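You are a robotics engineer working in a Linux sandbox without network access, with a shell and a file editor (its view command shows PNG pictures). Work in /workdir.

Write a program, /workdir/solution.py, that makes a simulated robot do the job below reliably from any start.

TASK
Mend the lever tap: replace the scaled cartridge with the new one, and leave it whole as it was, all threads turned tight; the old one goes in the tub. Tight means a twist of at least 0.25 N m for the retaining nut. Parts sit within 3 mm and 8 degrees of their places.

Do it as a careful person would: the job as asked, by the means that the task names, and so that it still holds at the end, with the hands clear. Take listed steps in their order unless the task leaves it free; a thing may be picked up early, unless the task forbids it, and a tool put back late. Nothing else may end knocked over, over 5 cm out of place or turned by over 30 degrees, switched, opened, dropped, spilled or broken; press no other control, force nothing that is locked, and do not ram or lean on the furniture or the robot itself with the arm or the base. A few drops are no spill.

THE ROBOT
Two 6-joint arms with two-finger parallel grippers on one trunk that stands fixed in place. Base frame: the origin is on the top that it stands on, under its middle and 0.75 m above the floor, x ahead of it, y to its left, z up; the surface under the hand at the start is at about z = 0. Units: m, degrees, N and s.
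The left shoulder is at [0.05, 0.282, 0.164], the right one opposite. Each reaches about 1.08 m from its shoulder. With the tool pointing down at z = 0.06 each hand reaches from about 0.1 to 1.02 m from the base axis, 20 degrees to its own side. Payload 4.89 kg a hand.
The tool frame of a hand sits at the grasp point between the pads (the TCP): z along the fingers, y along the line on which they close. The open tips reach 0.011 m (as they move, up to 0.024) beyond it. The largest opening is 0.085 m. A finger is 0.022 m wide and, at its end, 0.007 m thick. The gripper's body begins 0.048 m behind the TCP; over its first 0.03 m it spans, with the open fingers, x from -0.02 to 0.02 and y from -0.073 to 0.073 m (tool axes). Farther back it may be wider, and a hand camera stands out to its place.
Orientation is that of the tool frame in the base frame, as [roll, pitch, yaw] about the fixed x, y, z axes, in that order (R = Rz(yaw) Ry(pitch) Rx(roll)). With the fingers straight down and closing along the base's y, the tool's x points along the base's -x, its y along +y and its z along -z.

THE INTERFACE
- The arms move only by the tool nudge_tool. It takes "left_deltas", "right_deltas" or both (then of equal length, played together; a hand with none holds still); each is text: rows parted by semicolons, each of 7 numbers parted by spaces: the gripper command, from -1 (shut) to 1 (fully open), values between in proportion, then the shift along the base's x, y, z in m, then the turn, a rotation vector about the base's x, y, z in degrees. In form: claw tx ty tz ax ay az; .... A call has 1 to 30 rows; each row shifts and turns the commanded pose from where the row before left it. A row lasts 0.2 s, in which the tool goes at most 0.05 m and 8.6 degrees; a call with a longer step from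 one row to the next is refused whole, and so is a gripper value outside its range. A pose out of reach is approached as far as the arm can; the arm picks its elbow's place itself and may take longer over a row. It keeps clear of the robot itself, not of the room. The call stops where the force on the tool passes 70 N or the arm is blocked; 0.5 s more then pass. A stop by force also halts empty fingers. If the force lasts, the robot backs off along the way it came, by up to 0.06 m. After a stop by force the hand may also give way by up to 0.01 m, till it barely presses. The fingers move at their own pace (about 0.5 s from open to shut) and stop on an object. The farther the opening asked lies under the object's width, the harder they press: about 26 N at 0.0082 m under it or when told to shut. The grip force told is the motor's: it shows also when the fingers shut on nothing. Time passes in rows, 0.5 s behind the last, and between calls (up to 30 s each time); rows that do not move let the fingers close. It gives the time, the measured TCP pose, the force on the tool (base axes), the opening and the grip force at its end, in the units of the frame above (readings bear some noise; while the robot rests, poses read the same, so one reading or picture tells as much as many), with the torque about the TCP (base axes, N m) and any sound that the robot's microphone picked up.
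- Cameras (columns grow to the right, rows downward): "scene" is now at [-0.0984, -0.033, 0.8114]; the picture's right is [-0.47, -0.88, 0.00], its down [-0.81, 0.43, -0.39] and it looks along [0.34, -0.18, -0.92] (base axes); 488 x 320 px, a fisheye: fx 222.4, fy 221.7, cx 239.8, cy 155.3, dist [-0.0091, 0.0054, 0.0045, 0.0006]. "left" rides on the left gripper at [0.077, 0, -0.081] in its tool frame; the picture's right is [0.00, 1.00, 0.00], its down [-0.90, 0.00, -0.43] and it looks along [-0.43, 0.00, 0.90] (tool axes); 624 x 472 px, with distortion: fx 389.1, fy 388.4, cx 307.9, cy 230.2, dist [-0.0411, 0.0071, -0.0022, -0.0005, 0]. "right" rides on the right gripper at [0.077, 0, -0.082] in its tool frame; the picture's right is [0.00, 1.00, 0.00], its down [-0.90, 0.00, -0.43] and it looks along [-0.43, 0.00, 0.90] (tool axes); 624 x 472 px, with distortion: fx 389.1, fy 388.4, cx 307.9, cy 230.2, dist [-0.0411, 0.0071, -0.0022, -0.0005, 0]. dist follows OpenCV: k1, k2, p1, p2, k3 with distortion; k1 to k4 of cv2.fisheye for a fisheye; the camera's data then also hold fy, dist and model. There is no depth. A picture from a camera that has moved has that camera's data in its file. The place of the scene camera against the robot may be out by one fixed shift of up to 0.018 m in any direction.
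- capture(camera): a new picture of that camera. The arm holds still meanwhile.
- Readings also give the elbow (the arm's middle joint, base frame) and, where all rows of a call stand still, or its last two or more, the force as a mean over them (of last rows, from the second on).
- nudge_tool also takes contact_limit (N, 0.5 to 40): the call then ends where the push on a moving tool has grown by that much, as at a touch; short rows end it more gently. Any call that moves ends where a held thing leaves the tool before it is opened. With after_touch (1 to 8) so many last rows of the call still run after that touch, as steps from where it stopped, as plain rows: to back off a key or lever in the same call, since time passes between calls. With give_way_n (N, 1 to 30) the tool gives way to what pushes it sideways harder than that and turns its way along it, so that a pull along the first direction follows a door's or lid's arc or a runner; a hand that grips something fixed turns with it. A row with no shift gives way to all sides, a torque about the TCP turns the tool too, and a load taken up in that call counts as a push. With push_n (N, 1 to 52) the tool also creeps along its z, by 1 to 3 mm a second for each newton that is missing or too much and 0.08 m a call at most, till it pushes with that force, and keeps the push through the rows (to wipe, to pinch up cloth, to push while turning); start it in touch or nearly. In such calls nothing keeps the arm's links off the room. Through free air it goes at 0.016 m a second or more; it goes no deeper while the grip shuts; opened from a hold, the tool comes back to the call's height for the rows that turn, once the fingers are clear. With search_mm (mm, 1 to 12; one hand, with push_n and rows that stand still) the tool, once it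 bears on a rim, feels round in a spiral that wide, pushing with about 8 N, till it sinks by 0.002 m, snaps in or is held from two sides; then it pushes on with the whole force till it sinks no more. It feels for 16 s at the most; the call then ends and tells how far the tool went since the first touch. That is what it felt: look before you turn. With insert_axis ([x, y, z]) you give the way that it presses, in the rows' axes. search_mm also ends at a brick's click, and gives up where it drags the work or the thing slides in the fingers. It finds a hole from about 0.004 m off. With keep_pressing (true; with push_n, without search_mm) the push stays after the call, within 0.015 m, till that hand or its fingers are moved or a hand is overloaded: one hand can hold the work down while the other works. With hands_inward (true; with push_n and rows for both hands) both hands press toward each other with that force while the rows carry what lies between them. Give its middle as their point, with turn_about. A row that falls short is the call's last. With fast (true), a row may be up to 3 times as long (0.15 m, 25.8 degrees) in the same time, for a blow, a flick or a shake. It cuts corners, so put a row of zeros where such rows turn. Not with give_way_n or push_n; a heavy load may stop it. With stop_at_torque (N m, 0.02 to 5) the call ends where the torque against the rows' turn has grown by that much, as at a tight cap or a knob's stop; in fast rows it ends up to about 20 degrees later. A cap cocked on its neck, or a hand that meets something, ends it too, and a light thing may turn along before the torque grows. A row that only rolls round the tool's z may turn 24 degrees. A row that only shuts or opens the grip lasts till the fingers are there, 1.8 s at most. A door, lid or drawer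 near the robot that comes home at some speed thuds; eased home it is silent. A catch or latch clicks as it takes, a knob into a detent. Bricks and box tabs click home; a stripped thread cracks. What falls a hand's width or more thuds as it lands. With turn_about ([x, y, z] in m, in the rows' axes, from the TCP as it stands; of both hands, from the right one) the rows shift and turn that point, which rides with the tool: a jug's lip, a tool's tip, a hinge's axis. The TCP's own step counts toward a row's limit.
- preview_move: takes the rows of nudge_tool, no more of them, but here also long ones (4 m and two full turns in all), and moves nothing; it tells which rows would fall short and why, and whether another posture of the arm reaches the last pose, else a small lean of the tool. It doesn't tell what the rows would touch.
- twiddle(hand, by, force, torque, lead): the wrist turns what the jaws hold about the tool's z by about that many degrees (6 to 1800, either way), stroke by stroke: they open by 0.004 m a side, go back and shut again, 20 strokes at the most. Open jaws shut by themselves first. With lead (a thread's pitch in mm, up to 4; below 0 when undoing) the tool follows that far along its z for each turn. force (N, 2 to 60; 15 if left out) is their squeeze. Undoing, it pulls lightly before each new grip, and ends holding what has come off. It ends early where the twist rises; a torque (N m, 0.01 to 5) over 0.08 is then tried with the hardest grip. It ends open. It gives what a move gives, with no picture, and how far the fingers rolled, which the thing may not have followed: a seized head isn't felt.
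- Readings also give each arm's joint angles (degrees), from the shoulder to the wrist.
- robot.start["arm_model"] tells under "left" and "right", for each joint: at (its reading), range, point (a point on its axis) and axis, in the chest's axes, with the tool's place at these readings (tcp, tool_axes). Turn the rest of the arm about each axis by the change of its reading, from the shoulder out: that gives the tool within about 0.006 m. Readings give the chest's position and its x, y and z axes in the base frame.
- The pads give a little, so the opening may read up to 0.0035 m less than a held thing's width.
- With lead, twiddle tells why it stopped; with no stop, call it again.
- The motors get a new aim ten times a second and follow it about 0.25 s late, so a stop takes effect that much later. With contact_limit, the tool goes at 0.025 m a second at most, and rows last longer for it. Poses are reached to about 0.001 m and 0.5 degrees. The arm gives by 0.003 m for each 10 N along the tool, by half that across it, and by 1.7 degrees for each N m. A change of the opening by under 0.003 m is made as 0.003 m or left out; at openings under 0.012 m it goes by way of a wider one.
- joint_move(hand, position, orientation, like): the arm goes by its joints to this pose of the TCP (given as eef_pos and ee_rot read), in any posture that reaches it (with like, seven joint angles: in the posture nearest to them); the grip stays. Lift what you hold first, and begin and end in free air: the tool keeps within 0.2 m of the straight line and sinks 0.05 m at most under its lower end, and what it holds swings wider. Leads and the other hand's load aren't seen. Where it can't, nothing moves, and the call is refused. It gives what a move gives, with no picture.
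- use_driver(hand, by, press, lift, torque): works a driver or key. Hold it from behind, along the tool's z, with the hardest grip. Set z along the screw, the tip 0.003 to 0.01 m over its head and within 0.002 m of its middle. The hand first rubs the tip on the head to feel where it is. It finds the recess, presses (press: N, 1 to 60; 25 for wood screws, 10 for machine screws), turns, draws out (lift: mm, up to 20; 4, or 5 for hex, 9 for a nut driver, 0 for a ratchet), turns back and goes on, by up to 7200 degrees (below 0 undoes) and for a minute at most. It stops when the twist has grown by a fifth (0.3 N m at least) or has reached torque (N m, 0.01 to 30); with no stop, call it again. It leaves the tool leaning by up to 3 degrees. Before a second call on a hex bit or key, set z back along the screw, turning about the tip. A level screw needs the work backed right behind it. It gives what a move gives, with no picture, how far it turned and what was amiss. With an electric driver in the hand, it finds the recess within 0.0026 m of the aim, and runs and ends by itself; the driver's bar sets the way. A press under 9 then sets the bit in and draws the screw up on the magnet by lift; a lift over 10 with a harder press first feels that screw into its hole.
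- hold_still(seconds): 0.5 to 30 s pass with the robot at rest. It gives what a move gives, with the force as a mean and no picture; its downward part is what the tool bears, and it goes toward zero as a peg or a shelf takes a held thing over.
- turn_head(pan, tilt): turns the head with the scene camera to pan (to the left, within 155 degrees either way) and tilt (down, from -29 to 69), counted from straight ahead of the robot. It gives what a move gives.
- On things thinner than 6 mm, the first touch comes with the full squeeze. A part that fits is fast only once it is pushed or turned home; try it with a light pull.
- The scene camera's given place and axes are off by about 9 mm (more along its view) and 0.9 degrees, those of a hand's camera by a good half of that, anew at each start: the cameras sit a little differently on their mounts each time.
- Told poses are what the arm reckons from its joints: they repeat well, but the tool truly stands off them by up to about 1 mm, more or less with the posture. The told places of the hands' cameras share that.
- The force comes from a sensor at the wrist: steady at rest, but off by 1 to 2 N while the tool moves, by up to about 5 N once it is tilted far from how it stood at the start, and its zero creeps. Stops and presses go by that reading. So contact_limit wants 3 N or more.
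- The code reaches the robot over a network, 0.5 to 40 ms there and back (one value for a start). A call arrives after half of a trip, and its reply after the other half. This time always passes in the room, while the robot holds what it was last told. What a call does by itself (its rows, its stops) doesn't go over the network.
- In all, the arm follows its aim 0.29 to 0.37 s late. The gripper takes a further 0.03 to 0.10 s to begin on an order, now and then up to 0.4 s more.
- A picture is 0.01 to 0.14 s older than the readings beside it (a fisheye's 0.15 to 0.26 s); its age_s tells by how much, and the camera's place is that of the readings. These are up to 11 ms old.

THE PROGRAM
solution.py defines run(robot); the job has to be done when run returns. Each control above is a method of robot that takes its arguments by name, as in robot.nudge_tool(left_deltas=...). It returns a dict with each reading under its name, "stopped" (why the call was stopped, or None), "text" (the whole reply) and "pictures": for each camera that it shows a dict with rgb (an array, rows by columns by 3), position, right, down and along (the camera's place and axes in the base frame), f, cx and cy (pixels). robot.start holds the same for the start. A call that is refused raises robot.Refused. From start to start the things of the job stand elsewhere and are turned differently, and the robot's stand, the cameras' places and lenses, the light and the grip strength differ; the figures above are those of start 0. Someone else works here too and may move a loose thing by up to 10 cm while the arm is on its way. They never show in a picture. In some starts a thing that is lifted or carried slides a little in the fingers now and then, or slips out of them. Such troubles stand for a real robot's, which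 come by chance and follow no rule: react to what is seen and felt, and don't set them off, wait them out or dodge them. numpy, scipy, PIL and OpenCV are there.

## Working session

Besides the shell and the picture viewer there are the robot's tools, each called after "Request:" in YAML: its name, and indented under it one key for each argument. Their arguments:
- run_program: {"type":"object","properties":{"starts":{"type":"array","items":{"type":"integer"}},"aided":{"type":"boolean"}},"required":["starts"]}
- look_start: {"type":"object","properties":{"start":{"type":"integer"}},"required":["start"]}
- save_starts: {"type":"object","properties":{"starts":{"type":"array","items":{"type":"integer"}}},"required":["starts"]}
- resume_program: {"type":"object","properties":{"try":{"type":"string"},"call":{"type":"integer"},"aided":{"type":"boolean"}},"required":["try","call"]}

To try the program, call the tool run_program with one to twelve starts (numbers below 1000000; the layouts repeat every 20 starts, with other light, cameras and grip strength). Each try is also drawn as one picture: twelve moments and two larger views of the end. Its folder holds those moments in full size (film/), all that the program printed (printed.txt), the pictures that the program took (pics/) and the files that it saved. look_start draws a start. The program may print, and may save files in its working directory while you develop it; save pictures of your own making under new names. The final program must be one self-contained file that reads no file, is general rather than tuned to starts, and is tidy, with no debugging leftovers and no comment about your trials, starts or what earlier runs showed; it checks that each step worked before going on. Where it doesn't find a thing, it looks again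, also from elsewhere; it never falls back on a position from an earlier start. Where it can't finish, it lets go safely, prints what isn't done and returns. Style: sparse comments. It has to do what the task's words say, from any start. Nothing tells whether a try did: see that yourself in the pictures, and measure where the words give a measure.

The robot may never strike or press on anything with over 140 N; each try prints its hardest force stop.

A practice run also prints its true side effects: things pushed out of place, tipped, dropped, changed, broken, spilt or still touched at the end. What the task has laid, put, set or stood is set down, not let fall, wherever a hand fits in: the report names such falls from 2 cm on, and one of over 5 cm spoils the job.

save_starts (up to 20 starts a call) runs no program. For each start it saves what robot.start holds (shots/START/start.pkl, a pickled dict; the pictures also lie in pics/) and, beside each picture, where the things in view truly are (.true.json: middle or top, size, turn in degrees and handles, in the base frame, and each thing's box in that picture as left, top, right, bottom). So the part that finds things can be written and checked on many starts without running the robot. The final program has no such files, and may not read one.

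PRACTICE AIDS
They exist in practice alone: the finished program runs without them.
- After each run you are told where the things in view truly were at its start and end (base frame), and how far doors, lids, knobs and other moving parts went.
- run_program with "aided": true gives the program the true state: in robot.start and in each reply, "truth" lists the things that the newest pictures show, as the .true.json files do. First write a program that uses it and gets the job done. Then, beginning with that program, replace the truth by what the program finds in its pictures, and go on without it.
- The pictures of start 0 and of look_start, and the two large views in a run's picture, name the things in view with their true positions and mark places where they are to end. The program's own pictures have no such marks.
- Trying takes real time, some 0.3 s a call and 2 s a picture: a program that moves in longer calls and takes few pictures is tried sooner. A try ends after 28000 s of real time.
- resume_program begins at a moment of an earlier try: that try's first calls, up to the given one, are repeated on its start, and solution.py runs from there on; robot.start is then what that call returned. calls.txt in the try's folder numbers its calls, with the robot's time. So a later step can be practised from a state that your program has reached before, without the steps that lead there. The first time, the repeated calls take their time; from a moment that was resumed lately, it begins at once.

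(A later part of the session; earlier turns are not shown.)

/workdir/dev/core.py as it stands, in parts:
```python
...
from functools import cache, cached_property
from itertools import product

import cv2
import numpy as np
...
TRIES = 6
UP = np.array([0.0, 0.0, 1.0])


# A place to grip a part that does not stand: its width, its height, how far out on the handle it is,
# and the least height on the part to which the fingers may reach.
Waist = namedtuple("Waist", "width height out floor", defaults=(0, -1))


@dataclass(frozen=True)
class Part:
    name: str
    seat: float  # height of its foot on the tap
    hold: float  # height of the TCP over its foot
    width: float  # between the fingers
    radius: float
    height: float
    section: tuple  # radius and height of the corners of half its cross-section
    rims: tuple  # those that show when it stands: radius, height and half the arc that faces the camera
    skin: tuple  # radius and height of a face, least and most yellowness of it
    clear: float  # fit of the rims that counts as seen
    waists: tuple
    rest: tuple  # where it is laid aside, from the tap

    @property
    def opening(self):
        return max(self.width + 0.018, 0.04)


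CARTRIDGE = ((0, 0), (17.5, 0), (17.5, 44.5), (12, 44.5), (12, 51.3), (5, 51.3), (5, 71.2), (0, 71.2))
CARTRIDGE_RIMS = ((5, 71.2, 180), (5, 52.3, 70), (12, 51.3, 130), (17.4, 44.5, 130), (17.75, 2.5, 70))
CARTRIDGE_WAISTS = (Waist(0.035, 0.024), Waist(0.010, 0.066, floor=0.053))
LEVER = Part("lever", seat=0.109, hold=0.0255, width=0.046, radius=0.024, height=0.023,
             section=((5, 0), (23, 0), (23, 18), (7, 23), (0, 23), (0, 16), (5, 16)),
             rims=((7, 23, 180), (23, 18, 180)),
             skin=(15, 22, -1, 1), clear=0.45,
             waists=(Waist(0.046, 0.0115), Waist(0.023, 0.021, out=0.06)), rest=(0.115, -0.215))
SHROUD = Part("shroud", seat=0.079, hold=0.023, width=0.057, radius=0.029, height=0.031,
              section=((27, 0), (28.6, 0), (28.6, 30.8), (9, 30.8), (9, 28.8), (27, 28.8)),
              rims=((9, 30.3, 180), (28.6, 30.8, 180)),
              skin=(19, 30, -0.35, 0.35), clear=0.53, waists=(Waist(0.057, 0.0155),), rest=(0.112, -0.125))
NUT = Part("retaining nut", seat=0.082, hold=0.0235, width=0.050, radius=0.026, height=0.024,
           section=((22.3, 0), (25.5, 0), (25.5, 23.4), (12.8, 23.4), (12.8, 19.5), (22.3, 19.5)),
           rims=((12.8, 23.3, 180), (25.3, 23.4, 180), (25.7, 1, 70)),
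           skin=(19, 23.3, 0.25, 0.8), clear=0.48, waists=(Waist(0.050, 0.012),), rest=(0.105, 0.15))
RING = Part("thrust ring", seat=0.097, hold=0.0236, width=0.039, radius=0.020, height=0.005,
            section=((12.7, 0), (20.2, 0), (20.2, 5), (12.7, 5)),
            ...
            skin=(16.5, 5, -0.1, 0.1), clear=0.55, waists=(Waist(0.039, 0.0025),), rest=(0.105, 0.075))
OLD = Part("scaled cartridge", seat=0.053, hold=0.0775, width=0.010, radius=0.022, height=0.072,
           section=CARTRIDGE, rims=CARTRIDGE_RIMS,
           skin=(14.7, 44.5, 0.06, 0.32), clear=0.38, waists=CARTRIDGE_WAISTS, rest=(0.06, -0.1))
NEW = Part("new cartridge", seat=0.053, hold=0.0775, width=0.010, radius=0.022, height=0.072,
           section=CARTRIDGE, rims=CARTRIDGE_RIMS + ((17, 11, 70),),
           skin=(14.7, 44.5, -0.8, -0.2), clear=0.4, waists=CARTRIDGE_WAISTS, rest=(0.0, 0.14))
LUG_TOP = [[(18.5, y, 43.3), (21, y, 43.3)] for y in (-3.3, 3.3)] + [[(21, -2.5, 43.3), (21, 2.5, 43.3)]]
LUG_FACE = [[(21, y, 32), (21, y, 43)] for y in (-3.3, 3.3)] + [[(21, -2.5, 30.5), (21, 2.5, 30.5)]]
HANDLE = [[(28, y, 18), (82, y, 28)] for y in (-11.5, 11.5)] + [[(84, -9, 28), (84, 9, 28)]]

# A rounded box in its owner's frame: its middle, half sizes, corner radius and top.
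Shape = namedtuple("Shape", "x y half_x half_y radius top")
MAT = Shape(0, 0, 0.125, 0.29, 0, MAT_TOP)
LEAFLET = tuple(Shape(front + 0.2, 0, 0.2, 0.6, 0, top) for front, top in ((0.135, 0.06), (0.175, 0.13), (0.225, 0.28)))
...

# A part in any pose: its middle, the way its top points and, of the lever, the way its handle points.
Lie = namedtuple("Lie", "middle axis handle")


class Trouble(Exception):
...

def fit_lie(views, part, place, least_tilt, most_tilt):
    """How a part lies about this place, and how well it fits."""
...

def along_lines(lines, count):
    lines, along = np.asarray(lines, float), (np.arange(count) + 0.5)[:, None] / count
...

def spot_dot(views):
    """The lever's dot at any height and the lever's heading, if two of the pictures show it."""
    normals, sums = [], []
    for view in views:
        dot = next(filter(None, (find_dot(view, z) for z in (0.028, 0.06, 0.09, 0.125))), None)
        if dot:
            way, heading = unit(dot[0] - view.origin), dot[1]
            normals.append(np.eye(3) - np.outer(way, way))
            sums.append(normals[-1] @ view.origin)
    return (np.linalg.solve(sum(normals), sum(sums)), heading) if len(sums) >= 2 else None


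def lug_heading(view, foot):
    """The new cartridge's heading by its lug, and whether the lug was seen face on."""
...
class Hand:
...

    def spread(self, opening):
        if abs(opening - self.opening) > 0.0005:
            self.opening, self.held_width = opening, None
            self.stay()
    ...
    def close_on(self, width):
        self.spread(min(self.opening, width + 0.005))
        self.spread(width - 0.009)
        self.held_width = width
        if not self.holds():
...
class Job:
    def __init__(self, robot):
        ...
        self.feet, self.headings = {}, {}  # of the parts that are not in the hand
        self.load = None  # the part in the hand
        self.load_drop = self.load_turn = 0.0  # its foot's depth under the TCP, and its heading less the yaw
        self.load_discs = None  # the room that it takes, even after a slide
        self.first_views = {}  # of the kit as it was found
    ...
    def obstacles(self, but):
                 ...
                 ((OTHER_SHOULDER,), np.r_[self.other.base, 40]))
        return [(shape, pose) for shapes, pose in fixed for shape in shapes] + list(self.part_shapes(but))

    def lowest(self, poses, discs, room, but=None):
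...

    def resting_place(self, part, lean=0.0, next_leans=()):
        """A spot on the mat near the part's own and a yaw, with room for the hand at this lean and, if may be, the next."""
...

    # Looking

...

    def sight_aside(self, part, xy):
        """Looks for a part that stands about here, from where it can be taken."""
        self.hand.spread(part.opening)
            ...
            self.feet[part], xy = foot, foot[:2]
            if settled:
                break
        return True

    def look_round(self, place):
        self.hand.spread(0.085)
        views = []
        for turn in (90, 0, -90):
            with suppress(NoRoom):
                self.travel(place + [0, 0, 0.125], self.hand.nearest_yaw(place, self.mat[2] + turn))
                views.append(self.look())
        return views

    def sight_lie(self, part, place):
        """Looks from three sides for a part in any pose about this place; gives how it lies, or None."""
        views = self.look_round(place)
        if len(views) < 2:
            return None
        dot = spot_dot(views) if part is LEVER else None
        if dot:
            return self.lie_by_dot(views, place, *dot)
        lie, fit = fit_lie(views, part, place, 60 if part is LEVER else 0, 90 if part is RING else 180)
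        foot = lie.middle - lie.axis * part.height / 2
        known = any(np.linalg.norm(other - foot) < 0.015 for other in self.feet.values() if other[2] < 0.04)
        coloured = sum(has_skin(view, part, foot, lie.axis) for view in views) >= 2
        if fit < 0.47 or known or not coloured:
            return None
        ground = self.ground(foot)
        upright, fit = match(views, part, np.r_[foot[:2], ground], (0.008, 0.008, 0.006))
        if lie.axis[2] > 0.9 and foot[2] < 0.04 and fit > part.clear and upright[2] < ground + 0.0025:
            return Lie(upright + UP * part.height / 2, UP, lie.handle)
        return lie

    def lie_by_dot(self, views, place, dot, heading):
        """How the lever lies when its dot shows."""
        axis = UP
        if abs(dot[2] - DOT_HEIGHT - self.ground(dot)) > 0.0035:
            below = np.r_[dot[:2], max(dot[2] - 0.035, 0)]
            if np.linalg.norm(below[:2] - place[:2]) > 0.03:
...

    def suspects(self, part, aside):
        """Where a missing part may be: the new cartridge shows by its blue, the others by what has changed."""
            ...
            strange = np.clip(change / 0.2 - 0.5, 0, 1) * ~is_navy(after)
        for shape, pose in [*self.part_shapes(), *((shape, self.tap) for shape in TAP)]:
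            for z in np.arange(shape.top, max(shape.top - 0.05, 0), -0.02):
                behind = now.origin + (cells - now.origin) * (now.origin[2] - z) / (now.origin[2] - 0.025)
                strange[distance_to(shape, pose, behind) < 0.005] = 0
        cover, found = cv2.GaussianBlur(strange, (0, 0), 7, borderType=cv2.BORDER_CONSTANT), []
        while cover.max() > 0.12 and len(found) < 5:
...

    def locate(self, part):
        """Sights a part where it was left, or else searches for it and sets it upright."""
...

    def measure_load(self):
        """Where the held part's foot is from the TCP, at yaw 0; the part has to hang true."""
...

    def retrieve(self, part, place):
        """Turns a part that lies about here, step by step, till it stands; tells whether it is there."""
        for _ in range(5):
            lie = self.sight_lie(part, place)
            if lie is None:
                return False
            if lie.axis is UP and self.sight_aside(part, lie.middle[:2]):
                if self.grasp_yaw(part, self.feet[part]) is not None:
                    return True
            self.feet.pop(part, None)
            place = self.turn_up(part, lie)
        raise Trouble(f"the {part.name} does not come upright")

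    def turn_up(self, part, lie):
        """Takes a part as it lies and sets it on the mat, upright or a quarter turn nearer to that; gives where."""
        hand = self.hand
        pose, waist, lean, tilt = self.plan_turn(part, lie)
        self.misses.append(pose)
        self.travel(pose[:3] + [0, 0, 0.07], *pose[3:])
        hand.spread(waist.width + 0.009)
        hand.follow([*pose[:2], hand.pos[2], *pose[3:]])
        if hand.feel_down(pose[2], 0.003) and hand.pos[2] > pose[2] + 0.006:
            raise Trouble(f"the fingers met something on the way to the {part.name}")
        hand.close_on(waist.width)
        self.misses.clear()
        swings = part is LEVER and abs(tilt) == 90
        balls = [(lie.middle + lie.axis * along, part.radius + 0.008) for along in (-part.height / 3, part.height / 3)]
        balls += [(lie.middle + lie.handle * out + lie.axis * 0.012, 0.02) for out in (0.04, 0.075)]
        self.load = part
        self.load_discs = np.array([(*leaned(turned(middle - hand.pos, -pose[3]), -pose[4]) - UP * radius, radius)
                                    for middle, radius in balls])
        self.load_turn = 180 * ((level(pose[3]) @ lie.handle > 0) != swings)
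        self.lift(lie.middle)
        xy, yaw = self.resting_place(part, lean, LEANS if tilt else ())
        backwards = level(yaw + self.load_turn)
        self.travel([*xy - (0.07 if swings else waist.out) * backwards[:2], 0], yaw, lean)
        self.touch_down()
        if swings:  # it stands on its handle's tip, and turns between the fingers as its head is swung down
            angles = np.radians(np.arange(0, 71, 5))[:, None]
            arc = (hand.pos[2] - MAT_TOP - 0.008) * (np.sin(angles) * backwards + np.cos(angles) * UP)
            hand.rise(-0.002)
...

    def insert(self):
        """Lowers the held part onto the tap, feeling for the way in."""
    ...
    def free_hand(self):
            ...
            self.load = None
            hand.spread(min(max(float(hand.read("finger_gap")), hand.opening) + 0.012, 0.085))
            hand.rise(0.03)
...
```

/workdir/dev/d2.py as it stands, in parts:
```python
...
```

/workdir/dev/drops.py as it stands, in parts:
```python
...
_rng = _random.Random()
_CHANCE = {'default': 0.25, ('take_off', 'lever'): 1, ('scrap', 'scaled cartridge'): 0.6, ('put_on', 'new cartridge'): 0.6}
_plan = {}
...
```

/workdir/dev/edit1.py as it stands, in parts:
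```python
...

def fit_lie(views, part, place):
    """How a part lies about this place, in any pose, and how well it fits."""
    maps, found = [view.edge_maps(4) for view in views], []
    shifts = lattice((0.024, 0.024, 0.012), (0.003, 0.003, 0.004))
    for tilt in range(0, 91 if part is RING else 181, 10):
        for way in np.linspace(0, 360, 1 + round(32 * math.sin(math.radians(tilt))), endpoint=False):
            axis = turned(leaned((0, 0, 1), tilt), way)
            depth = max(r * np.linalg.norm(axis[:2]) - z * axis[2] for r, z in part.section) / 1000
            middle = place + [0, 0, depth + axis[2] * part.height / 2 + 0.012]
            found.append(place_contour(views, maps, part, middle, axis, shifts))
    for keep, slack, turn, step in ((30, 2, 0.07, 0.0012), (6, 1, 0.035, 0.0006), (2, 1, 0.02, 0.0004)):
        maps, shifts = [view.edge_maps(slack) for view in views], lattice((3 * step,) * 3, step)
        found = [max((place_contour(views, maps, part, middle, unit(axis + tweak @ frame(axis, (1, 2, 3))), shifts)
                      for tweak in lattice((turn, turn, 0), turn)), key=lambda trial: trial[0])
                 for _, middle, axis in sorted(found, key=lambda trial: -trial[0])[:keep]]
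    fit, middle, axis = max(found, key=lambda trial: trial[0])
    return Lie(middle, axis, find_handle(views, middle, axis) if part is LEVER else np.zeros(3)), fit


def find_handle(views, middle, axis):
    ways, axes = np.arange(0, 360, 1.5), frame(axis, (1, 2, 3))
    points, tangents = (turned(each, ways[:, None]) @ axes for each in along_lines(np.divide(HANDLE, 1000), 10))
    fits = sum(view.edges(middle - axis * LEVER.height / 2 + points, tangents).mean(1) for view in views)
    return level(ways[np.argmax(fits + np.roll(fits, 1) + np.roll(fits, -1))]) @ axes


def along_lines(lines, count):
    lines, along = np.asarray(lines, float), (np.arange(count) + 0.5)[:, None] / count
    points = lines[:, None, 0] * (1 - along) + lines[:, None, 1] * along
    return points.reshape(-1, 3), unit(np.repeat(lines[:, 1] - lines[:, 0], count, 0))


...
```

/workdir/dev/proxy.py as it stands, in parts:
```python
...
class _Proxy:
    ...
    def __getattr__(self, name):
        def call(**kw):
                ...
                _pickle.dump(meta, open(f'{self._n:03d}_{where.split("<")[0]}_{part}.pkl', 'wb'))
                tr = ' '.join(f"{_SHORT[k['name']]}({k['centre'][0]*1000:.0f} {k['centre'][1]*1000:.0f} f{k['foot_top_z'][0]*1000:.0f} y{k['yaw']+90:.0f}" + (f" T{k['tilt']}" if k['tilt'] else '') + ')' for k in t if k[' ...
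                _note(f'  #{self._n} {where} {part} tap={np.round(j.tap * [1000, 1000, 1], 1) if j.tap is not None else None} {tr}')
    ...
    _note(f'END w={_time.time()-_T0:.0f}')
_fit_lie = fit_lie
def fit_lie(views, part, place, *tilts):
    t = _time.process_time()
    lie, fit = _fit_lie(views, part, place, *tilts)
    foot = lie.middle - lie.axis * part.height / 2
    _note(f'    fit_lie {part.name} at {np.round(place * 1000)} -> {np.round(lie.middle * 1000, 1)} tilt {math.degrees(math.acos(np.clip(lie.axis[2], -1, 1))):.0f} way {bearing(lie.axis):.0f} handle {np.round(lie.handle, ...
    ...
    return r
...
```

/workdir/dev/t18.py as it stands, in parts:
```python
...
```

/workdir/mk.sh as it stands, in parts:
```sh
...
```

```bash
cd /workdir/dev && python - <<'EOF'
s=open('core.py').read()
def rep(a,b,n=1):
    global s
    assert s.count(a)==n,(a,s.count(a))
    s=s.replace(a,b)
def between(a,b,new):
    global s
    i=s.index(a); j=s.index(b,i)
    s=s[:i]+new+s[j:]
between('# A place to grip a part','LUG_TOP =','''# A place to grip a part that does not stand: its width, its height, how far out on the handle it is,
# the least height on the part to which the fingers may reach, and whether they close along the part's axis.
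Waist = namedtuple("Waist", "width height out floor faces", defaults=(0, -1, False))


@dataclass(frozen=True)
class Part:
    name: str
    seat: float  # height of its foot on the tap
    hold: float  # height of the TCP over its foot
    width: float  # between the fingers
    radius: float
    height: float
    section: tuple  # radius and height of the corners of half its cross-section
    rims: tuple  # those that show when it stands: radius, height and half the arc that faces the camera
    skin: tuple  # radius and height of a face, least and most yellowness of it
    clear: float  # fit of the rims that counts as seen
    plain: float  # fit of the whole contour that counts as seen
    rest: tuple  # where it is laid aside, from the tap

    @property
    def opening(self):
        return max(self.width + 0.018, 0.04)

    @property
    def waists(self):
        if self in (OLD, NEW):
            return Waist(0.035, 0.024), Waist(self.width, 0.066, floor=0.053)
        waists = Waist(self.width, self.height / 2), Waist(self.height, self.height / 2, faces=True)
        return waists + (Waist(0.020, 0.023, out=0.052),) * (self is LEVER)


CARTRIDGE = ((0, 0), (17.5, 0), (17.5, 44.5), (12, 44.5), (12, 51.3), (5, 51.3), (5, 71.2), (0, 71.2))
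CARTRIDGE_RIMS = ((5, 71.2, 180), (5, 52.3, 70), (12, 51.3, 130), (17.4, 44.5, 130), (17.75, 2.5, 70))
LEVER = Part("lever", seat=0.109, hold=0.0255, width=0.046, radius=0.024, height=0.023,
             section=((5, 0), (22.8, 0), (22.8, 17), (20.5, 20.7), (7, 23), (0, 23), (0, 16), (5, 16)),
             rims=((7, 23, 180), (23, 18, 180)),
             skin=(15, 22, -1, 1), clear=0.45, plain=0.47, rest=(0.115, -0.215))
SHROUD = Part("shroud", seat=0.079, hold=0.023, width=0.057, radius=0.029, height=0.031,
              section=((27, 0), (28.6, 0), (28.6, 30.8), (9, 30.8), (9, 28.8), (27, 28.8)),
              rims=((9, 30.3, 180), (28.6, 30.8, 180)),
              skin=(19, 30, -0.35, 0.35), clear=0.53, plain=0.49, rest=(0.112, -0.125))
NUT = Part("retaining nut", seat=0.082, hold=0.0235, width=0.050, radius=0.026, height=0.024,
           section=((22.3, 0), (25.5, 0), (25.5, 23.4), (12.8, 23.4), (12.8, 19.5), (22.3, 19.5)),
           rims=((12.8, 23.3, 180), (25.3, 23.4, 180), (25.7, 1, 70)),
           skin=(19, 23.3, 0.25, 0.8), clear=0.48, plain=0.46, rest=(0.105, 0.15))
RING = Part("thrust ring", seat=0.097, hold=0.0236, width=0.039, radius=0.020, height=0.005,
            section=((12.7, 0), (20.2, 0), (20.2, 5), (12.7, 5)),
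            rims=((12.7, 4.5, 180), (20.2, 5, 180)),
            skin=(16.5, 5, -0.1, 0.1), clear=0.55, plain=0.55, rest=(0.105, 0.075))
OLD = Part("scaled cartridge", seat=0.053, hold=0.0775, width=0.010, radius=0.022, height=0.072,
           section=CARTRIDGE, rims=CARTRIDGE_RIMS,
           skin=(14.7, 44.5, 0.06, 0.32), clear=0.38, plain=0.43, rest=(0.06, -0.1))
NEW = Part("new cartridge", seat=0.053, hold=0.0775, width=0.010, radius=0.022, height=0.072,
           section=CARTRIDGE, rims=CARTRIDGE_RIMS + ((17, 11, 70),),
           skin=(14.7, 44.5, -0.8, -0.2), clear=0.4, plain=0.42, rest=(0.0, 0.14))
''')
between('HANDLE =','\n\n# A rounded box','''HANDLE = [[(25, side * 11.5, z), (81, side * 8.7, 30.5)] for side in (1, -1) for z in (19, 21.3)]
HANDLE += [[(83, -6.7, 30.5), (83, 6.7, 30.5)]]''')
rep('''
# A part in any pose: its middle, the way its top points and, of the lever, the way its handle points.
Lie = namedtuple("Lie", "middle axis handle")
''','''# Places about the tap that do not show from above.
NOOKS = ((0, 0.045, 0.01), (0, -0.045, 0.01), (0.045, 0, 0.01), (-0.06, 0, 0.065),
         (-0.05, 0.025, 0.01), (-0.05, -0.025, 0.01), (-0.1, 0, 0))

# A part in any pose: its middle, the way its top points and, of the lever, the way its handle points.
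Lie = namedtuple("Lie", "middle axis handle")
# How to take such a part, and the hand's lean and the part's tilt when it is set down.
Plan = namedtuple("Plan", "cost pose lean tilt waist opening")
''')
between('def fit_lie(','def along_lines','''def fit_lie(views, part, place):
    """How a part lies about this place, in any pose, and how well it fits."""
    maps, found = [view.edge_maps(4) for view in views], []
    shifts = lattice((0.024, 0.024, 0.012), (0.003, 0.003, 0.004))
    for tilt in range(0, 91 if part is RING else 181, 10):
        for way in np.linspace(0, 360, 1 + round(32 * math.sin(math.radians(tilt))), endpoint=False):
            axis = turned(leaned(UP, tilt), way)
            depth = max(r * np.linalg.norm(axis[:2]) - z * axis[2] for r, z in part.section) / 1000
            middle = place + [0, 0, depth + axis[2] * part.height / 2 + 0.012]
            found.append(place_contour(views, maps, part, middle, axis, shifts))
    for keep, slack, turn, step in ((30, 2, 0.07, 0.0012), (8, 1, 0.035, 0.0006), (8, 1, 0.02, 0.0004)):
        maps, shifts = [view.edge_maps(slack) for view in views], lattice((3 * step,) * 3, step)
        found = [max((place_contour(views, maps, part, middle, unit(axis + tweak @ frame(axis, (1, 2, 3))), shifts)
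                      for tweak in lattice((turn, turn, 0), turn)), key=first)
                 for _, middle, axis in sorted(found, key=first)[-keep:]]
    if part is LEVER:
        return max((add_handle(views, fit, middle, side * axis) for fit, middle, axis in found for side in (1, -1)),
                   key=first)
    fit, middle, axis = max(found, key=first)
    return fit, Lie(middle, axis, np.zeros(3))


def add_handle(views, head_fit, middle, axis):
    """The fit of the whole lever with its head like this, and how it lies."""
    ways, axes = np.arange(0, 360, 1.5), frame(axis, (1, 2, 3))
    points, tangents = (turned(each, ways[:, None]) @ axes for each in along_lines(np.divide(HANDLE, 1000), 10))
    fits = np.mean([view.edges(middle - axis * LEVER.height / 2 + points, tangents) for view in views], (0, 2))
    return (head_fit + fits.max()) / 2, Lie(middle, axis, level(ways[fits.argmax()]) @ axes)


''')
rep('from itertools import product\n','from itertools import product\nfrom operator import itemgetter\n')
rep('''UP = np.array([0.0, 0.0, 1.0])
''','''UP = np.array([0.0, 0.0, 1.0])
by_score = itemgetter(0)
''')
s=s.replace('key=first','key=by_score')
between('def spot_dot(','def lug_heading','''def spot_dot(views):
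    """Where the lever's dot is, at any height, if two of the pictures show it."""
    normals, sums = [], []
    for view in views:
        dot = next(filter(None, (find_dot(view, z) for z in (0.028, 0.06, 0.09, 0.125))), None)
        if dot:
            way = unit(dot[0] - view.origin)
            normals.append(np.eye(3) - np.outer(way, way))
            sums.append(normals[-1] @ view.origin)
    return np.linalg.solve(sum(normals), sum(sums)) if len(sums) >= 2 else None


''')
rep('''        self.spread(width - 0.009)
''','''        self.spread(max(width - 0.009, 0))
''')
rep('''        return [(shape, pose) for shapes, pose in fixed for shape in shapes] + list(self.part_shapes(but))
''','''        yield from ((shape, pose) for shapes, pose in fixed for shape in shapes if shape is not but)
        yield from self.part_shapes(but)

    def hidden(self, view, points, margin):
        """Which of these low points the tap or a known part covers in a picture."""
        covered = False
        for shape, pose in [*self.part_shapes(), *((shape, self.tap) for shape in TAP)]:
            for z in np.arange(shape.top, max(shape.top - 0.05, 0), -0.02):
                behind = view.origin + (points - view.origin) * (view.origin[2] - z) / (view.origin - points)[..., 2:]
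                covered |= distance_to(shape, pose, behind) < margin
        return covered
''')
between('    def resting_place(','    # Looking','''    def resting_place(self, part, lean=0.0, next_leans=(), margin=0.0):
        """A spot on the mat near the part's own and a yaw, with room for this lean and, if may be, the next."""
        wanted = self.tap[:2] + turned(part.rest, self.mat[2])
        spots = wanted + lattice((0.25, 0.45), 0.01)
        spots = spots[distance_to(MAT, self.mat, spots) < -part.radius - 0.002]
        spots = spots[np.argsort(np.linalg.norm(spots - wanted, axis=1))]
        footprint = self.footprint(part, part.hold) + [0, 0, 0, margin]
        z = MAT_TOP + (0.026 if next_leans else min(part.hold + 0.003, 0.045) if lean else part.hold + 0.003)
        for leans, turn in product(({0, lean, *next_leans}, {0, lean}), sorted(range(-150, 181, 30), key=abs)):
            yaws = self.hand.nearest_yaw(spots, self.mat[2] + turn)
            poses = np.c_[spots, np.full(len(spots), z), yaws, np.zeros(len(spots))]
            poses = poses[self.lowest(poses, footprint, 0.01) < MAT_TOP + part.hold + 0.001]
            for each in leans:
                poses[:, 4] = each
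                free = self.lowest(poses, self.hand.outline(part.opening), 0.01) < z
                poses = poses[free & self.in_reach(poses)]
            if len(poses):
                return poses[0, :2], poses[0, 3]
        raise NoRoom(f"there is no room for the {part.name}")

    def plan_turn(self, part, lie):
        """The best way to take a part so as to turn it towards upright, or None."""
        plans = (plan._replace(cost=plan.cost + 40 * rank) for rank, waist in enumerate(part.waists)
                 for most_askew in (0.15, 0.55) for plan in self.plans(part, lie, waist, most_askew))
        return min(plans, key=by_score, default=None)

    def plans(self, part, lie, waist, most_askew):
        """The ways to take a part at this waist, with the fingers at most so far off square to it."""
        point = lie.middle + lie.axis * (waist.height - part.height / 2) + lie.handle * waist.out
        grips = lattice((150, 50, 0.007), (5, 5, 0.0035)) + [self.hand.pan(point), 0, 0.009]
        on_axis, on_handle = np.abs(level(grips[:, 0] + 90) @ np.transpose([lie.axis, lie.handle])).T
        askew = np.sqrt(np.abs(1 - on_axis ** 2)) if waist.faces else np.maximum(on_axis, on_handle * bool(waist.out))
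        square = (askew < most_askew) & (on_handle < 0.7) & (grips[:, 1] <= LEANS[1])
        yaw, lean, bite, askew, on_handle = np.c_[grips, askew, on_handle][square].T
        up = turned(leaned(UP, lean), yaw)
        poses = np.c_[point + up * (fingertip(waist.width) - bite)[:, None], yaw, lean]

        tilt = np.degrees(np.arctan2(-level(yaw) @ lie.axis, lie.axis[2])) * (not waist.faces)
        if part is LEVER:  # upside down, it is turned the way that swings its handle under it
            tilt -= 360 * np.sign(tilt) * ((np.abs(tilt) > 120) & (tilt * (level(yaw) @ lie.handle) < 0))
        least = tilt - lean + np.clip(lean - tilt, *LEANS)
        end_tilt = np.sign(least) * 90 * np.ceil((np.abs(least) - 20) / 90)
        end_tilt = np.where((on_handle > 0.15) | (waist.out > 0), 180 * np.round(tilt / 180), end_tilt)
        end_lean = np.clip(end_tilt - tilt + lean, *LEANS)

        opening = min(waist.width + 0.003 + 0.04 * most_askew, 0.085)
        discs = np.vstack([self.hand.outline(opening), self.hand.outline(waist.width)])
        clash, brush, cramp = (np.maximum(self.lowest(poses, discs, room, but) - poses[:, 2], 0)
                               for room, but in ((0.001, LEAFLET[0]), (0.001, None), (0.006, None)))
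        missed = sum(np.all(np.abs(poses - miss) < (0.02, 0.02, 0.02, 30, 25), 1) for miss in self.misses)
        costs = (np.abs(end_tilt) + np.abs(tilt - lean + end_lean - end_tilt) + 0.1 * np.abs(lean)
                 + 0.2 * np.abs(end_lean) + 100 * (askew + missed) + 30 * on_handle - 2500 * bite
                 + 10000 * clash + 200 * (brush > 0.004) + 15 * (cramp > 0.003) + 50 * most_askew)
        along = up @ lie.axis
        reach = 0.011 * np.linalg.norm(np.cross(up, lie.axis), axis=1) + np.maximum(bite * along, -0.012 * along)
        fine = (clash < 0.004) & (waist.height - reach > waist.floor) & (up @ lie.handle < 0.8) & self.in_reach(poses)
        return [Plan(costs[i], poses[i], end_lean[i], end_tilt[i], waist, opening) for i in np.flatnonzero(fine)]

''')
between('    def look_round(','    def suspects(','''    def look_round(self, place):
        """Pictures of a place from three sides, less one in which it is hidden."""
        self.hand.spread(0.085)
        views = []
        for turn in (90, 0, -90):
            with suppress(NoRoom):
                self.travel(place + [0, 0, 0.125], self.hand.nearest_yaw(place, self.mat[2] + turn))
                views.append(self.look())
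        clear = [view for view in views if place[2] > 0.04 or not self.hidden(view, place + 0.02 * UP, 0)]
        return clear if len(clear) >= 2 else views

    def sight_lie(self, part, place):
        """Looks for a part in any pose about this place; gives how it lies, or None."""
        views = self.look_round(place)
        dot = spot_dot(views) if part is LEVER else None
        if dot is not None:
            far = np.linalg.norm(dot[:2] - place[:2]) > 0.03
            place = np.r_[dot[:2], max(dot[2] - 0.04, 0)]
            views = self.look_round(place) if far else views
        if len(views) < 2:
            return None
        fit, lie = fit_lie(views, part, place)
        foot = lie.middle - lie.axis * part.height / 2
        known = any(np.linalg.norm(other - foot) < 0.015 for other in self.feet.values() if other[2] < 0.04)
        coloured = sum(has_skin(view, part, foot, lie.axis) for view in views) > len(views) - 2
        if fit < part.plain or known or not coloured:
            return None
        ground = self.ground(foot)
        upright, fit = match(views, part, np.r_[foot[:2], ground], (0.008, 0.008, 0.006))
        if lie.axis[2] > 0.9 and foot[2] < 0.04 and fit > part.clear and upright[2] < ground + 0.0025:
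            return Lie(upright + UP * part.height / 2, UP, unit(lie.handle * [1, 1, 0]))
        return lie

''')
between("        for shape, pose in [*self.part_shapes(), *((shape, self.tap) for shape in TAP)]:\n            for z in np.arange(shape.top, max(shape.top - 0.05, 0), -0.02):\n                behind = now","        cover, found =","        strange[self.hidden(now, cells, 0.005)] = 0\n")
between('    def locate(','    def measure_load','''    def hiding_places(self, part):
        yield np.r_[self.tap[:2], max(part.seat, 0.075)]
        for aside in self.first_views:
            yield from self.suspects(part, aside)
        yield from turned(NOOKS, self.tap[2]) + self.tap * [1, 1, 0]

    def locate(self, part):
        """Sights a part where it was left, or else searches for it and sets it upright."""
        if self.on_tap(part):
            if self.sight_on_tap(part, self.feet[part][2]):
                return
        elif part in self.feet and self.sight_aside(part, self.feet[part][:2]):
            if part is OLD or self.grasp_yaw(part, self.feet[part]) is not None:
                return
        last = [self.feet.pop(part) * [1, 1, 0]] if part in self.feet else []
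        if not self.sight_on_tap(part, part.seat + 0.03):
            if not any(self.retrieve(part, place) for place in chain(last, self.hiding_places(part))):
                raise Trouble(f"the {part.name} is not to be found or not to be reached")

''')
rep('from itertools import product','from itertools import chain, product')
between('    def retrieve(','    def insert(','''    def retrieve(self, part, place):
        """Turns a part that lies about here, step by step, till it stands; tells whether that was done."""
        for _ in range(6):
            lie = self.sight_lie(part, place)
            if lie is None:
                return False
            if lie.axis is UP and self.sight_aside(part, lie.middle[:2]):
                if self.grasp_yaw(part, self.feet[part]) is not None:
                    return True
            self.feet.pop(part, None)
            plan = self.plan_turn(part, lie)
            if plan is None:
                return False
            self.take_fallen(part, lie, plan)
            place = self.set_fallen(lie, plan)
        raise Trouble(f"the {part.name} does not come upright")

    def take_fallen(self, part, lie, plan):
        hand, pose = self.hand, plan.pose
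        self.misses.append(pose)
        self.travel(pose[:3] + [0, 0, 0.07], *pose[3:])
        hand.spread(plan.opening)
        hand.follow([*pose[:2], hand.pos[2], *pose[3:]])
        if hand.feel_down(pose[2], 0.003) and hand.pos[2] > pose[2] + 0.006:
            raise Trouble(f"the fingers met something on the way to the {part.name}")
        hand.close_on(plan.waist.width)
        self.misses.clear()
        balls = [(lie.middle + lie.axis * along, part.radius + 0.008) for along in (-part.height / 3, part.height / 3)]
        balls += [(lie.middle + lie.handle * out + lie.axis * 0.012, 0.02) for out in (0.04, 0.075)]
        self.load, self.load_turn = part, bearing(-leaned(turned(lie.handle, -pose[3]), plan.lean - pose[4]))
        self.load_discs = np.array([(*leaned(turned(middle - hand.pos, -pose[3]), -pose[4]) - UP * radius, radius)
                                    for middle, radius in balls])
        self.lift(lie.middle)

    def set_fallen(self, lie, plan):
        """Sets a part on the mat, upright or nearer to that than it lay; gives where."""
        part, hand = self.load, self.hand
        swings = part is LEVER and abs(plan.tilt) == 90
        if swings:
            self.load_turn = 180 * (level(plan.pose[3]) @ lie.handle < 0)
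        rolls = plan.waist.faces or plan.tilt and part in (OLD, NEW)
        xy, yaw = self.resting_place(part, plan.lean, LEANS if plan.tilt else (), 0.025 * rolls)
        backwards = level(yaw + self.load_turn)
        top_side = level(yaw + 90) * np.sign(level(plan.pose[3] + 90) @ lie.axis)
        aside = 0.025 * plan.waist.faces * top_side - (0.07 if swings else plan.waist.out) * backwards
        self.travel([*xy + aside[:2], 0], yaw, plan.lean)
        self.touch_down()
        if swings:  # it stands on its handle's tip, and turns between the fingers as its head is swung down
            angles = np.radians(np.arange(0, 71, 5))[:, None]
            arc = (hand.pos[2] - MAT_TOP - 0.008) * (np.sin(angles) * backwards + np.cos(angles) * UP)
            hand.rise(-0.002)
            hand.play(np.pad(np.diff(arc, axis=0), ((0, 0), (0, 3))), contact_limit=25)
            self.touch_down()
        if plan.waist.faces:  # it stands on its edge, and one finger tips it onto its foot
            self.load = None
            hand.spread(part.height + 0.036)
            hand.rise(MAT_TOP + 1.6 * part.radius + fingertip(hand.opening) - hand.pos[2])
            hand.play([[*-0.004 * top_side, 0, 0, 0]] * 12, contact_limit=6)
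        self.let_go()
        return np.r_[xy, 0]

''')
rep('''        self.load = None
        self.hand.spread(self.hand.held_width + 0.012)
''','''        self.load = None
        self.hand.spread(self.hand.opening + 0.021)
''')
open('core.py','w').write(s)
p=open('proxy.py').read()
i=p.index('_fit_lie = fit_lie'); j=p.index('_suspects = Job')
p=p[:i]+'''_fit_lie = fit_lie
def fit_lie(views, part, place):
    t = _time.process_time()
    fit, lie = _fit_lie(views, part, place)
    foot = lie.middle - lie.axis * part.height / 2
    _note(f'    fit_lie {part.name} at {np.round(place * 1000)} -> {np.round(lie.middle * 1000)} T{math.degrees(math.acos(np.clip(lie.axis[2], -1, 1))):.0f} way {bearing(lie.axis):.0f} handle {np.round(lie.handle, 1)} fit {fit:.2f} skin {[int(has_skin(v, part, foot, lie.axis)) for v in views]}')
    return fit, lie
_plan_turn = Job.plan_turn
def _plan_logged(self, part, lie):
    r = _plan_turn(self, part, lie)
    _note(f'    plan_turn {np.round(r.pose * [1000, 1000, 1000, 1, 1])} w{r.waist.width} o{r.opening:.3f} lean {r.lean:.0f} tilt {r.tilt:.0f} cost {r.cost:.0f}' if r else '    plan_turn none')
    return r
Job.plan_turn = _plan_logged
'''+p[j:p.index('_lie_by_dot = Job')]
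open('proxy.py','w').write(p)
EOF
cat > t22.py <<'EOF'
from t13 import *
import re,time,os,sys
import core
seen=set()
names={'lever':LEVER,'shroud':SHROUD,'retaining nut':NUT,'thrust ring':RING,'new cartridge':NEW,'scaled cartridge':OLD}
sh={LEVER:'lev',SHROUD:'shr',NUT:'nut',RING:'ring',NEW:'new',OLD:'old'}
_f=core.fit_lie; last_fit=[0]
def fl(*a):
    r=_f(*a); last_fit[0]=r[0]; return r
core.fit_lie=fl
for d in sorted(sum((glob.glob('/workdir/runs/'+a) for a in sys.argv[2:]),[])):
    L=open(d+'/log.txt').read().split('\n'); nums=[]; j=None
    for l in L:
        if l.startswith('  #'):
            w=l.split()
            nums = nums+[int(w[0][1:])] if w[1].startswith(('sight_lie','look_round')) else []
            last=l
        if l.startswith('    fit_lie') and 'by dot' not in l:
            part=names[l[12:l.index(' at ')]]
            if sys.argv[1]!='all' and sh[part] not in sys.argv[1]: continue
            place=np.array([float(x) for x in re.search(r'at \[(.*?)\]',l)[1].split()])/1000
            m=re.search(r' '+sh[part]+r'\((.*?)\)',last); key=(d,m and m[1][:7],place[2]>0.04)
            fs=[glob.glob(f'{d}/{n:03d}_*.pkl')[0] for n in nums[-3:]]; nums=[]
            if not m or np.linalg.norm(np.float64(m[1].split()[:2])/1000-place[:2])>0.07 or key in seen or len(fs)<2: continue
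            seen.add(key)
            if j is None: p0=load(glob.glob(d+'/010_*')[0]); j,_=mkjob(p0,p0)
            t=truth(load(fs[-2])); j.feet={}
            for name,pt in NAMES.items():
                if name in t and pt is not part and pt is not LEVER:
                    k=t[name]; j.feet[pt]=np.r_[k['centre'][:2],k['foot_top_z'][0]]
            views=[V(load(f)) for f in fs]
            def lr(place):
                clear=[v for v in views if place[2]>0.04 or not j.hidden(v,place+0.02*UP,0)]
                return clear if len(clear)>=2 else views
            j.look_round=lr
            t=time.time(); lie=j.sight_lie(part,place); t=time.time()-t
            s=f"{d[-3:]} {fs[-1].split('/')[-1][:3]} {sh[part]} at {np.round(place*1000)} v{len(lr(place))} true {m and m[1]} -> {last_fit[0]:.2f} "
            if lie is not None:
                s+=f"{np.round(lie.middle*1000)} T{math.degrees(math.acos(lie.axis[2])):.0f} {'UP' if lie.axis is UP else ''} h{bearing(-lie.handle):.0f}"
                if lie.axis is not UP or '162' in d:
                    t=time.time(); r=j.plan_turn(part,lie); t=time.time()-t
                    s+=f" plan {np.round(r.pose*[1000,1000,1000,1,1])} w{r.waist.width} o{r.opening:.3f} {r.lean:.0f} {r.tilt:.0f} c{r.cost:.0f}" if r else ' NO PLAN'
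            print(s.replace('. ',' ').replace('.0,',',').replace('.]',']').replace('  ',' '),f'{t:.1f}s')
EOF
OMP_NUM_THREADS=1 python t22.py lev '022_*' '021_start162' '020_start149' '020_start152'
```

```text
149 044 lev at [188 14  0] v3 true 173 15 f65 y13 T7 -> 0.57 [202 22 79] T7 h14 plan [202 22 85 190  5] w0.046 o0.055 -2 -0 c-14 1.6s
152 022 lev at [354 -40  0] v3 true 379 -48 f-4 y-17 T176 -> 0.65 [350 -39 16] T171 h162 plan [348 -38 29 161 -10] w0.046 o0.055 -1 -180 c167 1.5s
152 025 lev at [186 225  0] v3 true 156 225 f-3 y182 T178 -> 0.55 [186 226 16] T176 h4 plan [194 227 30 182 30] w0.046 o0.055 -50 90 c116 1.5s
152 032 lev at [144 220  0] v3 true 156 226 f5 y0 -> 0.62 [186 226 16] T0 UP h1 1.4s
152 038 lev at [ 376 -195  0] v3 true 342 -194 f5 y-2 -> 0.70 [ 372 -195  15] T0 UP h-1 1.5s
152 041 lev at [ 376 -195  0] v3 true 343 -193 f5 y-2 -> 0.67 [ 373 -194  15] T0 UP h-1 1.4s
152 124 lev at [ 372 -190  0] v3 true 348 -194 f5 y0 -> 0.69 [ 378 -194  15] T0 UP h1 1.4s
162 025 lev at [190 88  0] v3 true 176 60 f5 y243 -> 0.68 [161 33 16] T0 UP h-118 plan [190 85 44 61 -25] w0.02 o0.029 -25 0 c83 1.1s
166 021 lev at [210 20 109] v3 true 168 20 f57 y-3 T57 -> 0.65 [188 19 134] T57 h-3 plan [187 19 140 -3 15] w0.046 o0.055 -42 -0 c-23 1.3s
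167 025 lev at [322 -27  0] v3 true 337 -41 f-12 y62 T90 -> 0.53 [312 -24 29] T90 h152 plan [310 -23 36 151 -15] w0.023 o0.032 -15 -0 c15 0.5s
167 042 lev at [320 -29  0] v3 true 336 -43 f-11 y62 T90 -> 0.51 [311 -25 28] T90 h153 plan [310 -25 36 156 -15] w0.023 o0.032 -15 -0 c17 0.5s
167 080 lev at [320 -31  0] v3 true 335 -44 f-11 y63 T90 -> 0.49 [310 -27 28] T87 h153 plan [309 -26 35 151 -15] w0.023 o0.032 -15 -0 c20 0.6s
169 021 lev at [260 20 109] v3 true 224 19 f57 y-3 T58 -> 0.62 [244 18 134] T57 h-4 plan [241 18 139 176 -30] w0.046 o0.055 27 -0 c-24 1.3s
170 024 lev at [295 -92  0] v3 true 298 -116 f-4 y-86 T175 -> 0.71 [296 -85 17] T172 h93 plan [296 -85 26 61  0] w0.046 o0.055 2 -180 c204 1.6s
172 026 lev at [150 -70  0] v3 true 132 -42 f-9 y90 T175 -> 0.68 [133 -72 11] T173 h-88 plan [133 -72 27 -79  0] w0.046 o0.055 6 -180 c187 1.3s
172 029 lev at [265 205  0] v3 true 239 221 f-4 y150 T175 -> 0.56 [266 206 16] T175 h-30 plan [274 201 29 150 35] w0.046 o0.055 -50 90 c116 1.5s
173 024 lev at [ 294 -101  0] v3 true 267 -82 f-18 y-34 T62 -> 0.56 [297 -90 30] T63 h-7 plan [297 -90 38 175  0] w0.023 o0.048 0 -0 c75 0.2s
174 023 lev at [430 -53  0] v3 true 445 -75 f-26 y95 T46 -> 0.60 [437 -47 24] T45 h112 NO PLAN 0.3s
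175 021 lev at [249 18 105] v3 true 227 20 f79 y0 T28 -> 0.71 [255 19 129] T28 h-1 plan [253 19 135 -0 20] w0.046 o0.055 -8 -0 c-25 1.3s
175 033 lev at [245 21 106] v3 true 226 21 f72 y-1 T37 -> 0.71 [252 21 131] T37 h-1 plan [249 21 135  0 35] w0.046 o0.055 -2 -0 c-26 1.4s
177 025 lev at [249 -73  0] v3 true 257 -90 f-4 y-81 T175 -> 0.69 [252 -60 19] T174 h98 plan [252 -60 28 138  0] w0.046 o0.055 6 -180 c177 1.5s
177 038 lev at [ 263 -146  0] v3 true 290 -146 f-4 y0 T175 -> 0.70 [ 259 -146  17] T173 h179 plan [ 248 -145  28 171 -45] w0.046 o0.055 35 -90 c125 1.2s
```

```bash
cd /workdir/dev && python - <<'EOF'
s=open('core.py').read()
def rep(a,b,n=1):
    global s
    assert s.count(a)==n,(a,s.count(a))
    s=s.replace(a,b)
rep('''    def spread(self, opening):
        if abs(''','''    def spread(self, opening):
        opening = np.clip(opening, 0, 0.085)
        if abs(''')
rep("self.spread(max(width - 0.009, 0))","self.spread(width - 0.009)")
rep('''hand.spread(min(max(float(hand.read("finger_gap")), hand.opening) + 0.012, 0.085))''','''hand.spread(max(hand.read("finger_gap"), hand.opening) + 0.012)''')
rep('''        if self.on_tap(part):
            if self.sight_on_tap(part, self.feet[part][2]):
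                return
        elif part in self.feet and self.sight_aside(part, self.feet[part][:2]):
            if part is OLD or self.grasp_yaw(part, self.feet[part]) is not None:
                return
        last = [self.feet.pop(part) * [1, 1, 0]] if part in self.feet else []
        if not self.sight_on_tap(part, part.seat + 0.03):
            if not any(self.retrieve(part, place) for place in chain(last, self.hiding_places(part))):
                raise Trouble(f"the {part.name} is not to be found or not to be reached")
''','''        places = self.hiding_places(part)
        if self.on_tap(part):
            if self.sight_on_tap(part, self.feet[part][2]):
                return
        elif part in self.feet:
            if self.stands_free(part, self.feet[part][:2]):
                return
            places = chain([self.feet[part] * [1, 1, 0]], places)
        self.feet.pop(part, None)
        if not self.sight_on_tap(part, part.seat + 0.03) and not any(self.retrieve(part, place) for place in places):
            raise Trouble(f"the {part.name} is not to be found or not to be reached")
''')
rep('''            if lie.axis is UP and self.sight_aside(part, lie.middle[:2]):
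                if self.grasp_yaw(part, self.feet[part]) is not None:
                    return True
''','''            if lie.axis is UP and self.stands_free(part, lie.middle[:2]):
                return True
''')
rep('''    def sight_aside(self, part, xy):
        """Looks for a part that stands about here, from where it can be taken."""''','''    def stands_free(self, part, xy):
        """Looks for a part about here; tells whether it stands there with room for the fingers."""''')
rep('''            if settled:
                break
        return True
''','''            if settled:
                break
        return self.grasp_yaw(part, foot) is not None
''')
open('core.py','w').write(s)
EOF
OMP_NUM_THREADS=1 python t22.py shr,nut,ring,new,old '022_*' '021_start159' '021_start165' '021_start158' | grep -v UP | cut -c1-170
```

```text
158 028 shr at [381 -0  0] v3 true 367 2 f3 y187 T90 -> 0.57 [366  1 33] T86 h-180 plan [366  1 41 -86  0] w0.031 o0.040 0 -0 c15 1.0s
158 031 shr at [312 135  0] v3 true 309 132 f0 y121 T90 -> 0.57 [309 132 36] T91 h-180 plan [308 134 39 -57 35] w0.057 o0.066 -50 -0 c-10 1.0s
158 055 old at [253 -68  0] v3 true 252 -71 f16 y19 T84 -> 0.56 [254 -71 38] T84 h-180 plan [253 -63 43 93 30] w0.035 o0.044 -50 -0 c-15 1.1s
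158 079 ring at [321 64  0] v3 true 327 64 f3 y68 T158 -> 0.75 [327 64 15] T22 h-180 plan [324 64 28 182 -10] w0.039 o0.048 -32 -0 c19 1.3s
158 102 shr at [339 -24  0] v3 true 333 -22 f2 y137 T16 -> 0.68 [332 -23 27] T17 h-180 plan [332 -23 31 179  0] w0.057 o0.066 -17 -0 c-29 1.5s
159 034 ring at [277 66  0] v3 true 280 69 f5 y-1 T20 -> 0.75 [280 68 13] T20 h-180 plan [280 68 27 181  0] w0.039 o0.048 -20 -0 c10 1.4s
159 049 old at [210 19 75] v3 true 197 -35 f17 y1 -> 0.37  1.3s
159 067 new at [199 152  0] v3 true 193 155 f-2 y90 T90 -> 0.61 [194 155 23] T90 h-180 plan [194 151 30 88 -50] w0.035 o0.044 35 0 c-4 0.7s
165 046 old at [260 119 75] v3 true 256 107 f91 y0 -> 0.56 [257 106 127] T1 h-180 plan [257 106 122 66  0] w0.035 o0.044 1 -0 c-32 4.2s
165 063 new at [310 261  0] v3 true 309 263 f-5 y-53 T90 -> 0.58 [309 262 23] T90 h-180 plan [286 292 40 -54 25] w0.01 o0.019 -50 -0 c64 1.0s
165 073 new at [310 261  0] v3 true 310 263 f-4 y-52 T90 -> 0.58 [311 264 23] T89 h-180 plan [287 294 40 -54 25] w0.01 o0.019 -50 -0 c62 1.1s
165 083 new at [312 261  0] v3 true 311 264 f-4 y-49 T90 -> 0.56 [312 264 21] T89 h-180 plan [287 293 39 -49 25] w0.01 o0.019 -50 -0 c61 1.0s
165 093 new at [312 261  0] v3 true 313 263 f-4 y-48 T90 -> 0.58 [314 264 22] T91 h-180 plan [289 292 38 -49 25] w0.01 o0.019 -50 -0 c63 1.1s
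169 044 ring at [316 65  0] v3 true 319 64 f5 y-2 T32 -> 0.73 [319 64 18] T33 h-180 plan [326 64 38 178 20] w0.039 o0.048 -13 -0 c9 1.3s
169 059 old at [260 20 75] v3 true 246 -37 f17 y0 -> 0.36  1.4s
169 074 new at [260 20 75] v3 true 249 31 f72 y-7 T32 -> 0.61 [250 31 116] T32 h-180 plan [253 27 116 130 -5] w0.035 o0.044 27 -0 c-16 2.6s
169 090 ring at [260 20 97] v3 true 310 58 f17 y181 -> 0.54  1.1s
176 046 old at [187 -66  0] v3 true 186 -67 f7 y89 T84 -> 0.58 [187 -67 37] T85 h-180 plan [186 -58 42 96 25] w0.035 o0.044 -50 -0 c-9 1.1s
176 080 ring at [267 60  0] v3 true 268 60 f5 y-1 T34 -> 0.74 [267 60 18] T35 h-180 plan [274 60 38 182 20] w0.039 o0.048 -15 -0 c10 1.1s
176 091 ring at [210 20 97] v3 true 225 56 f17 y-24 T122 -> 0.61  1.1s
```

```bash
cd /workdir && sed -i "s/'default': 0.25/'default': 0.3/" dev/drops.py && ./mk.sh drops
```

```text
(no output)
```

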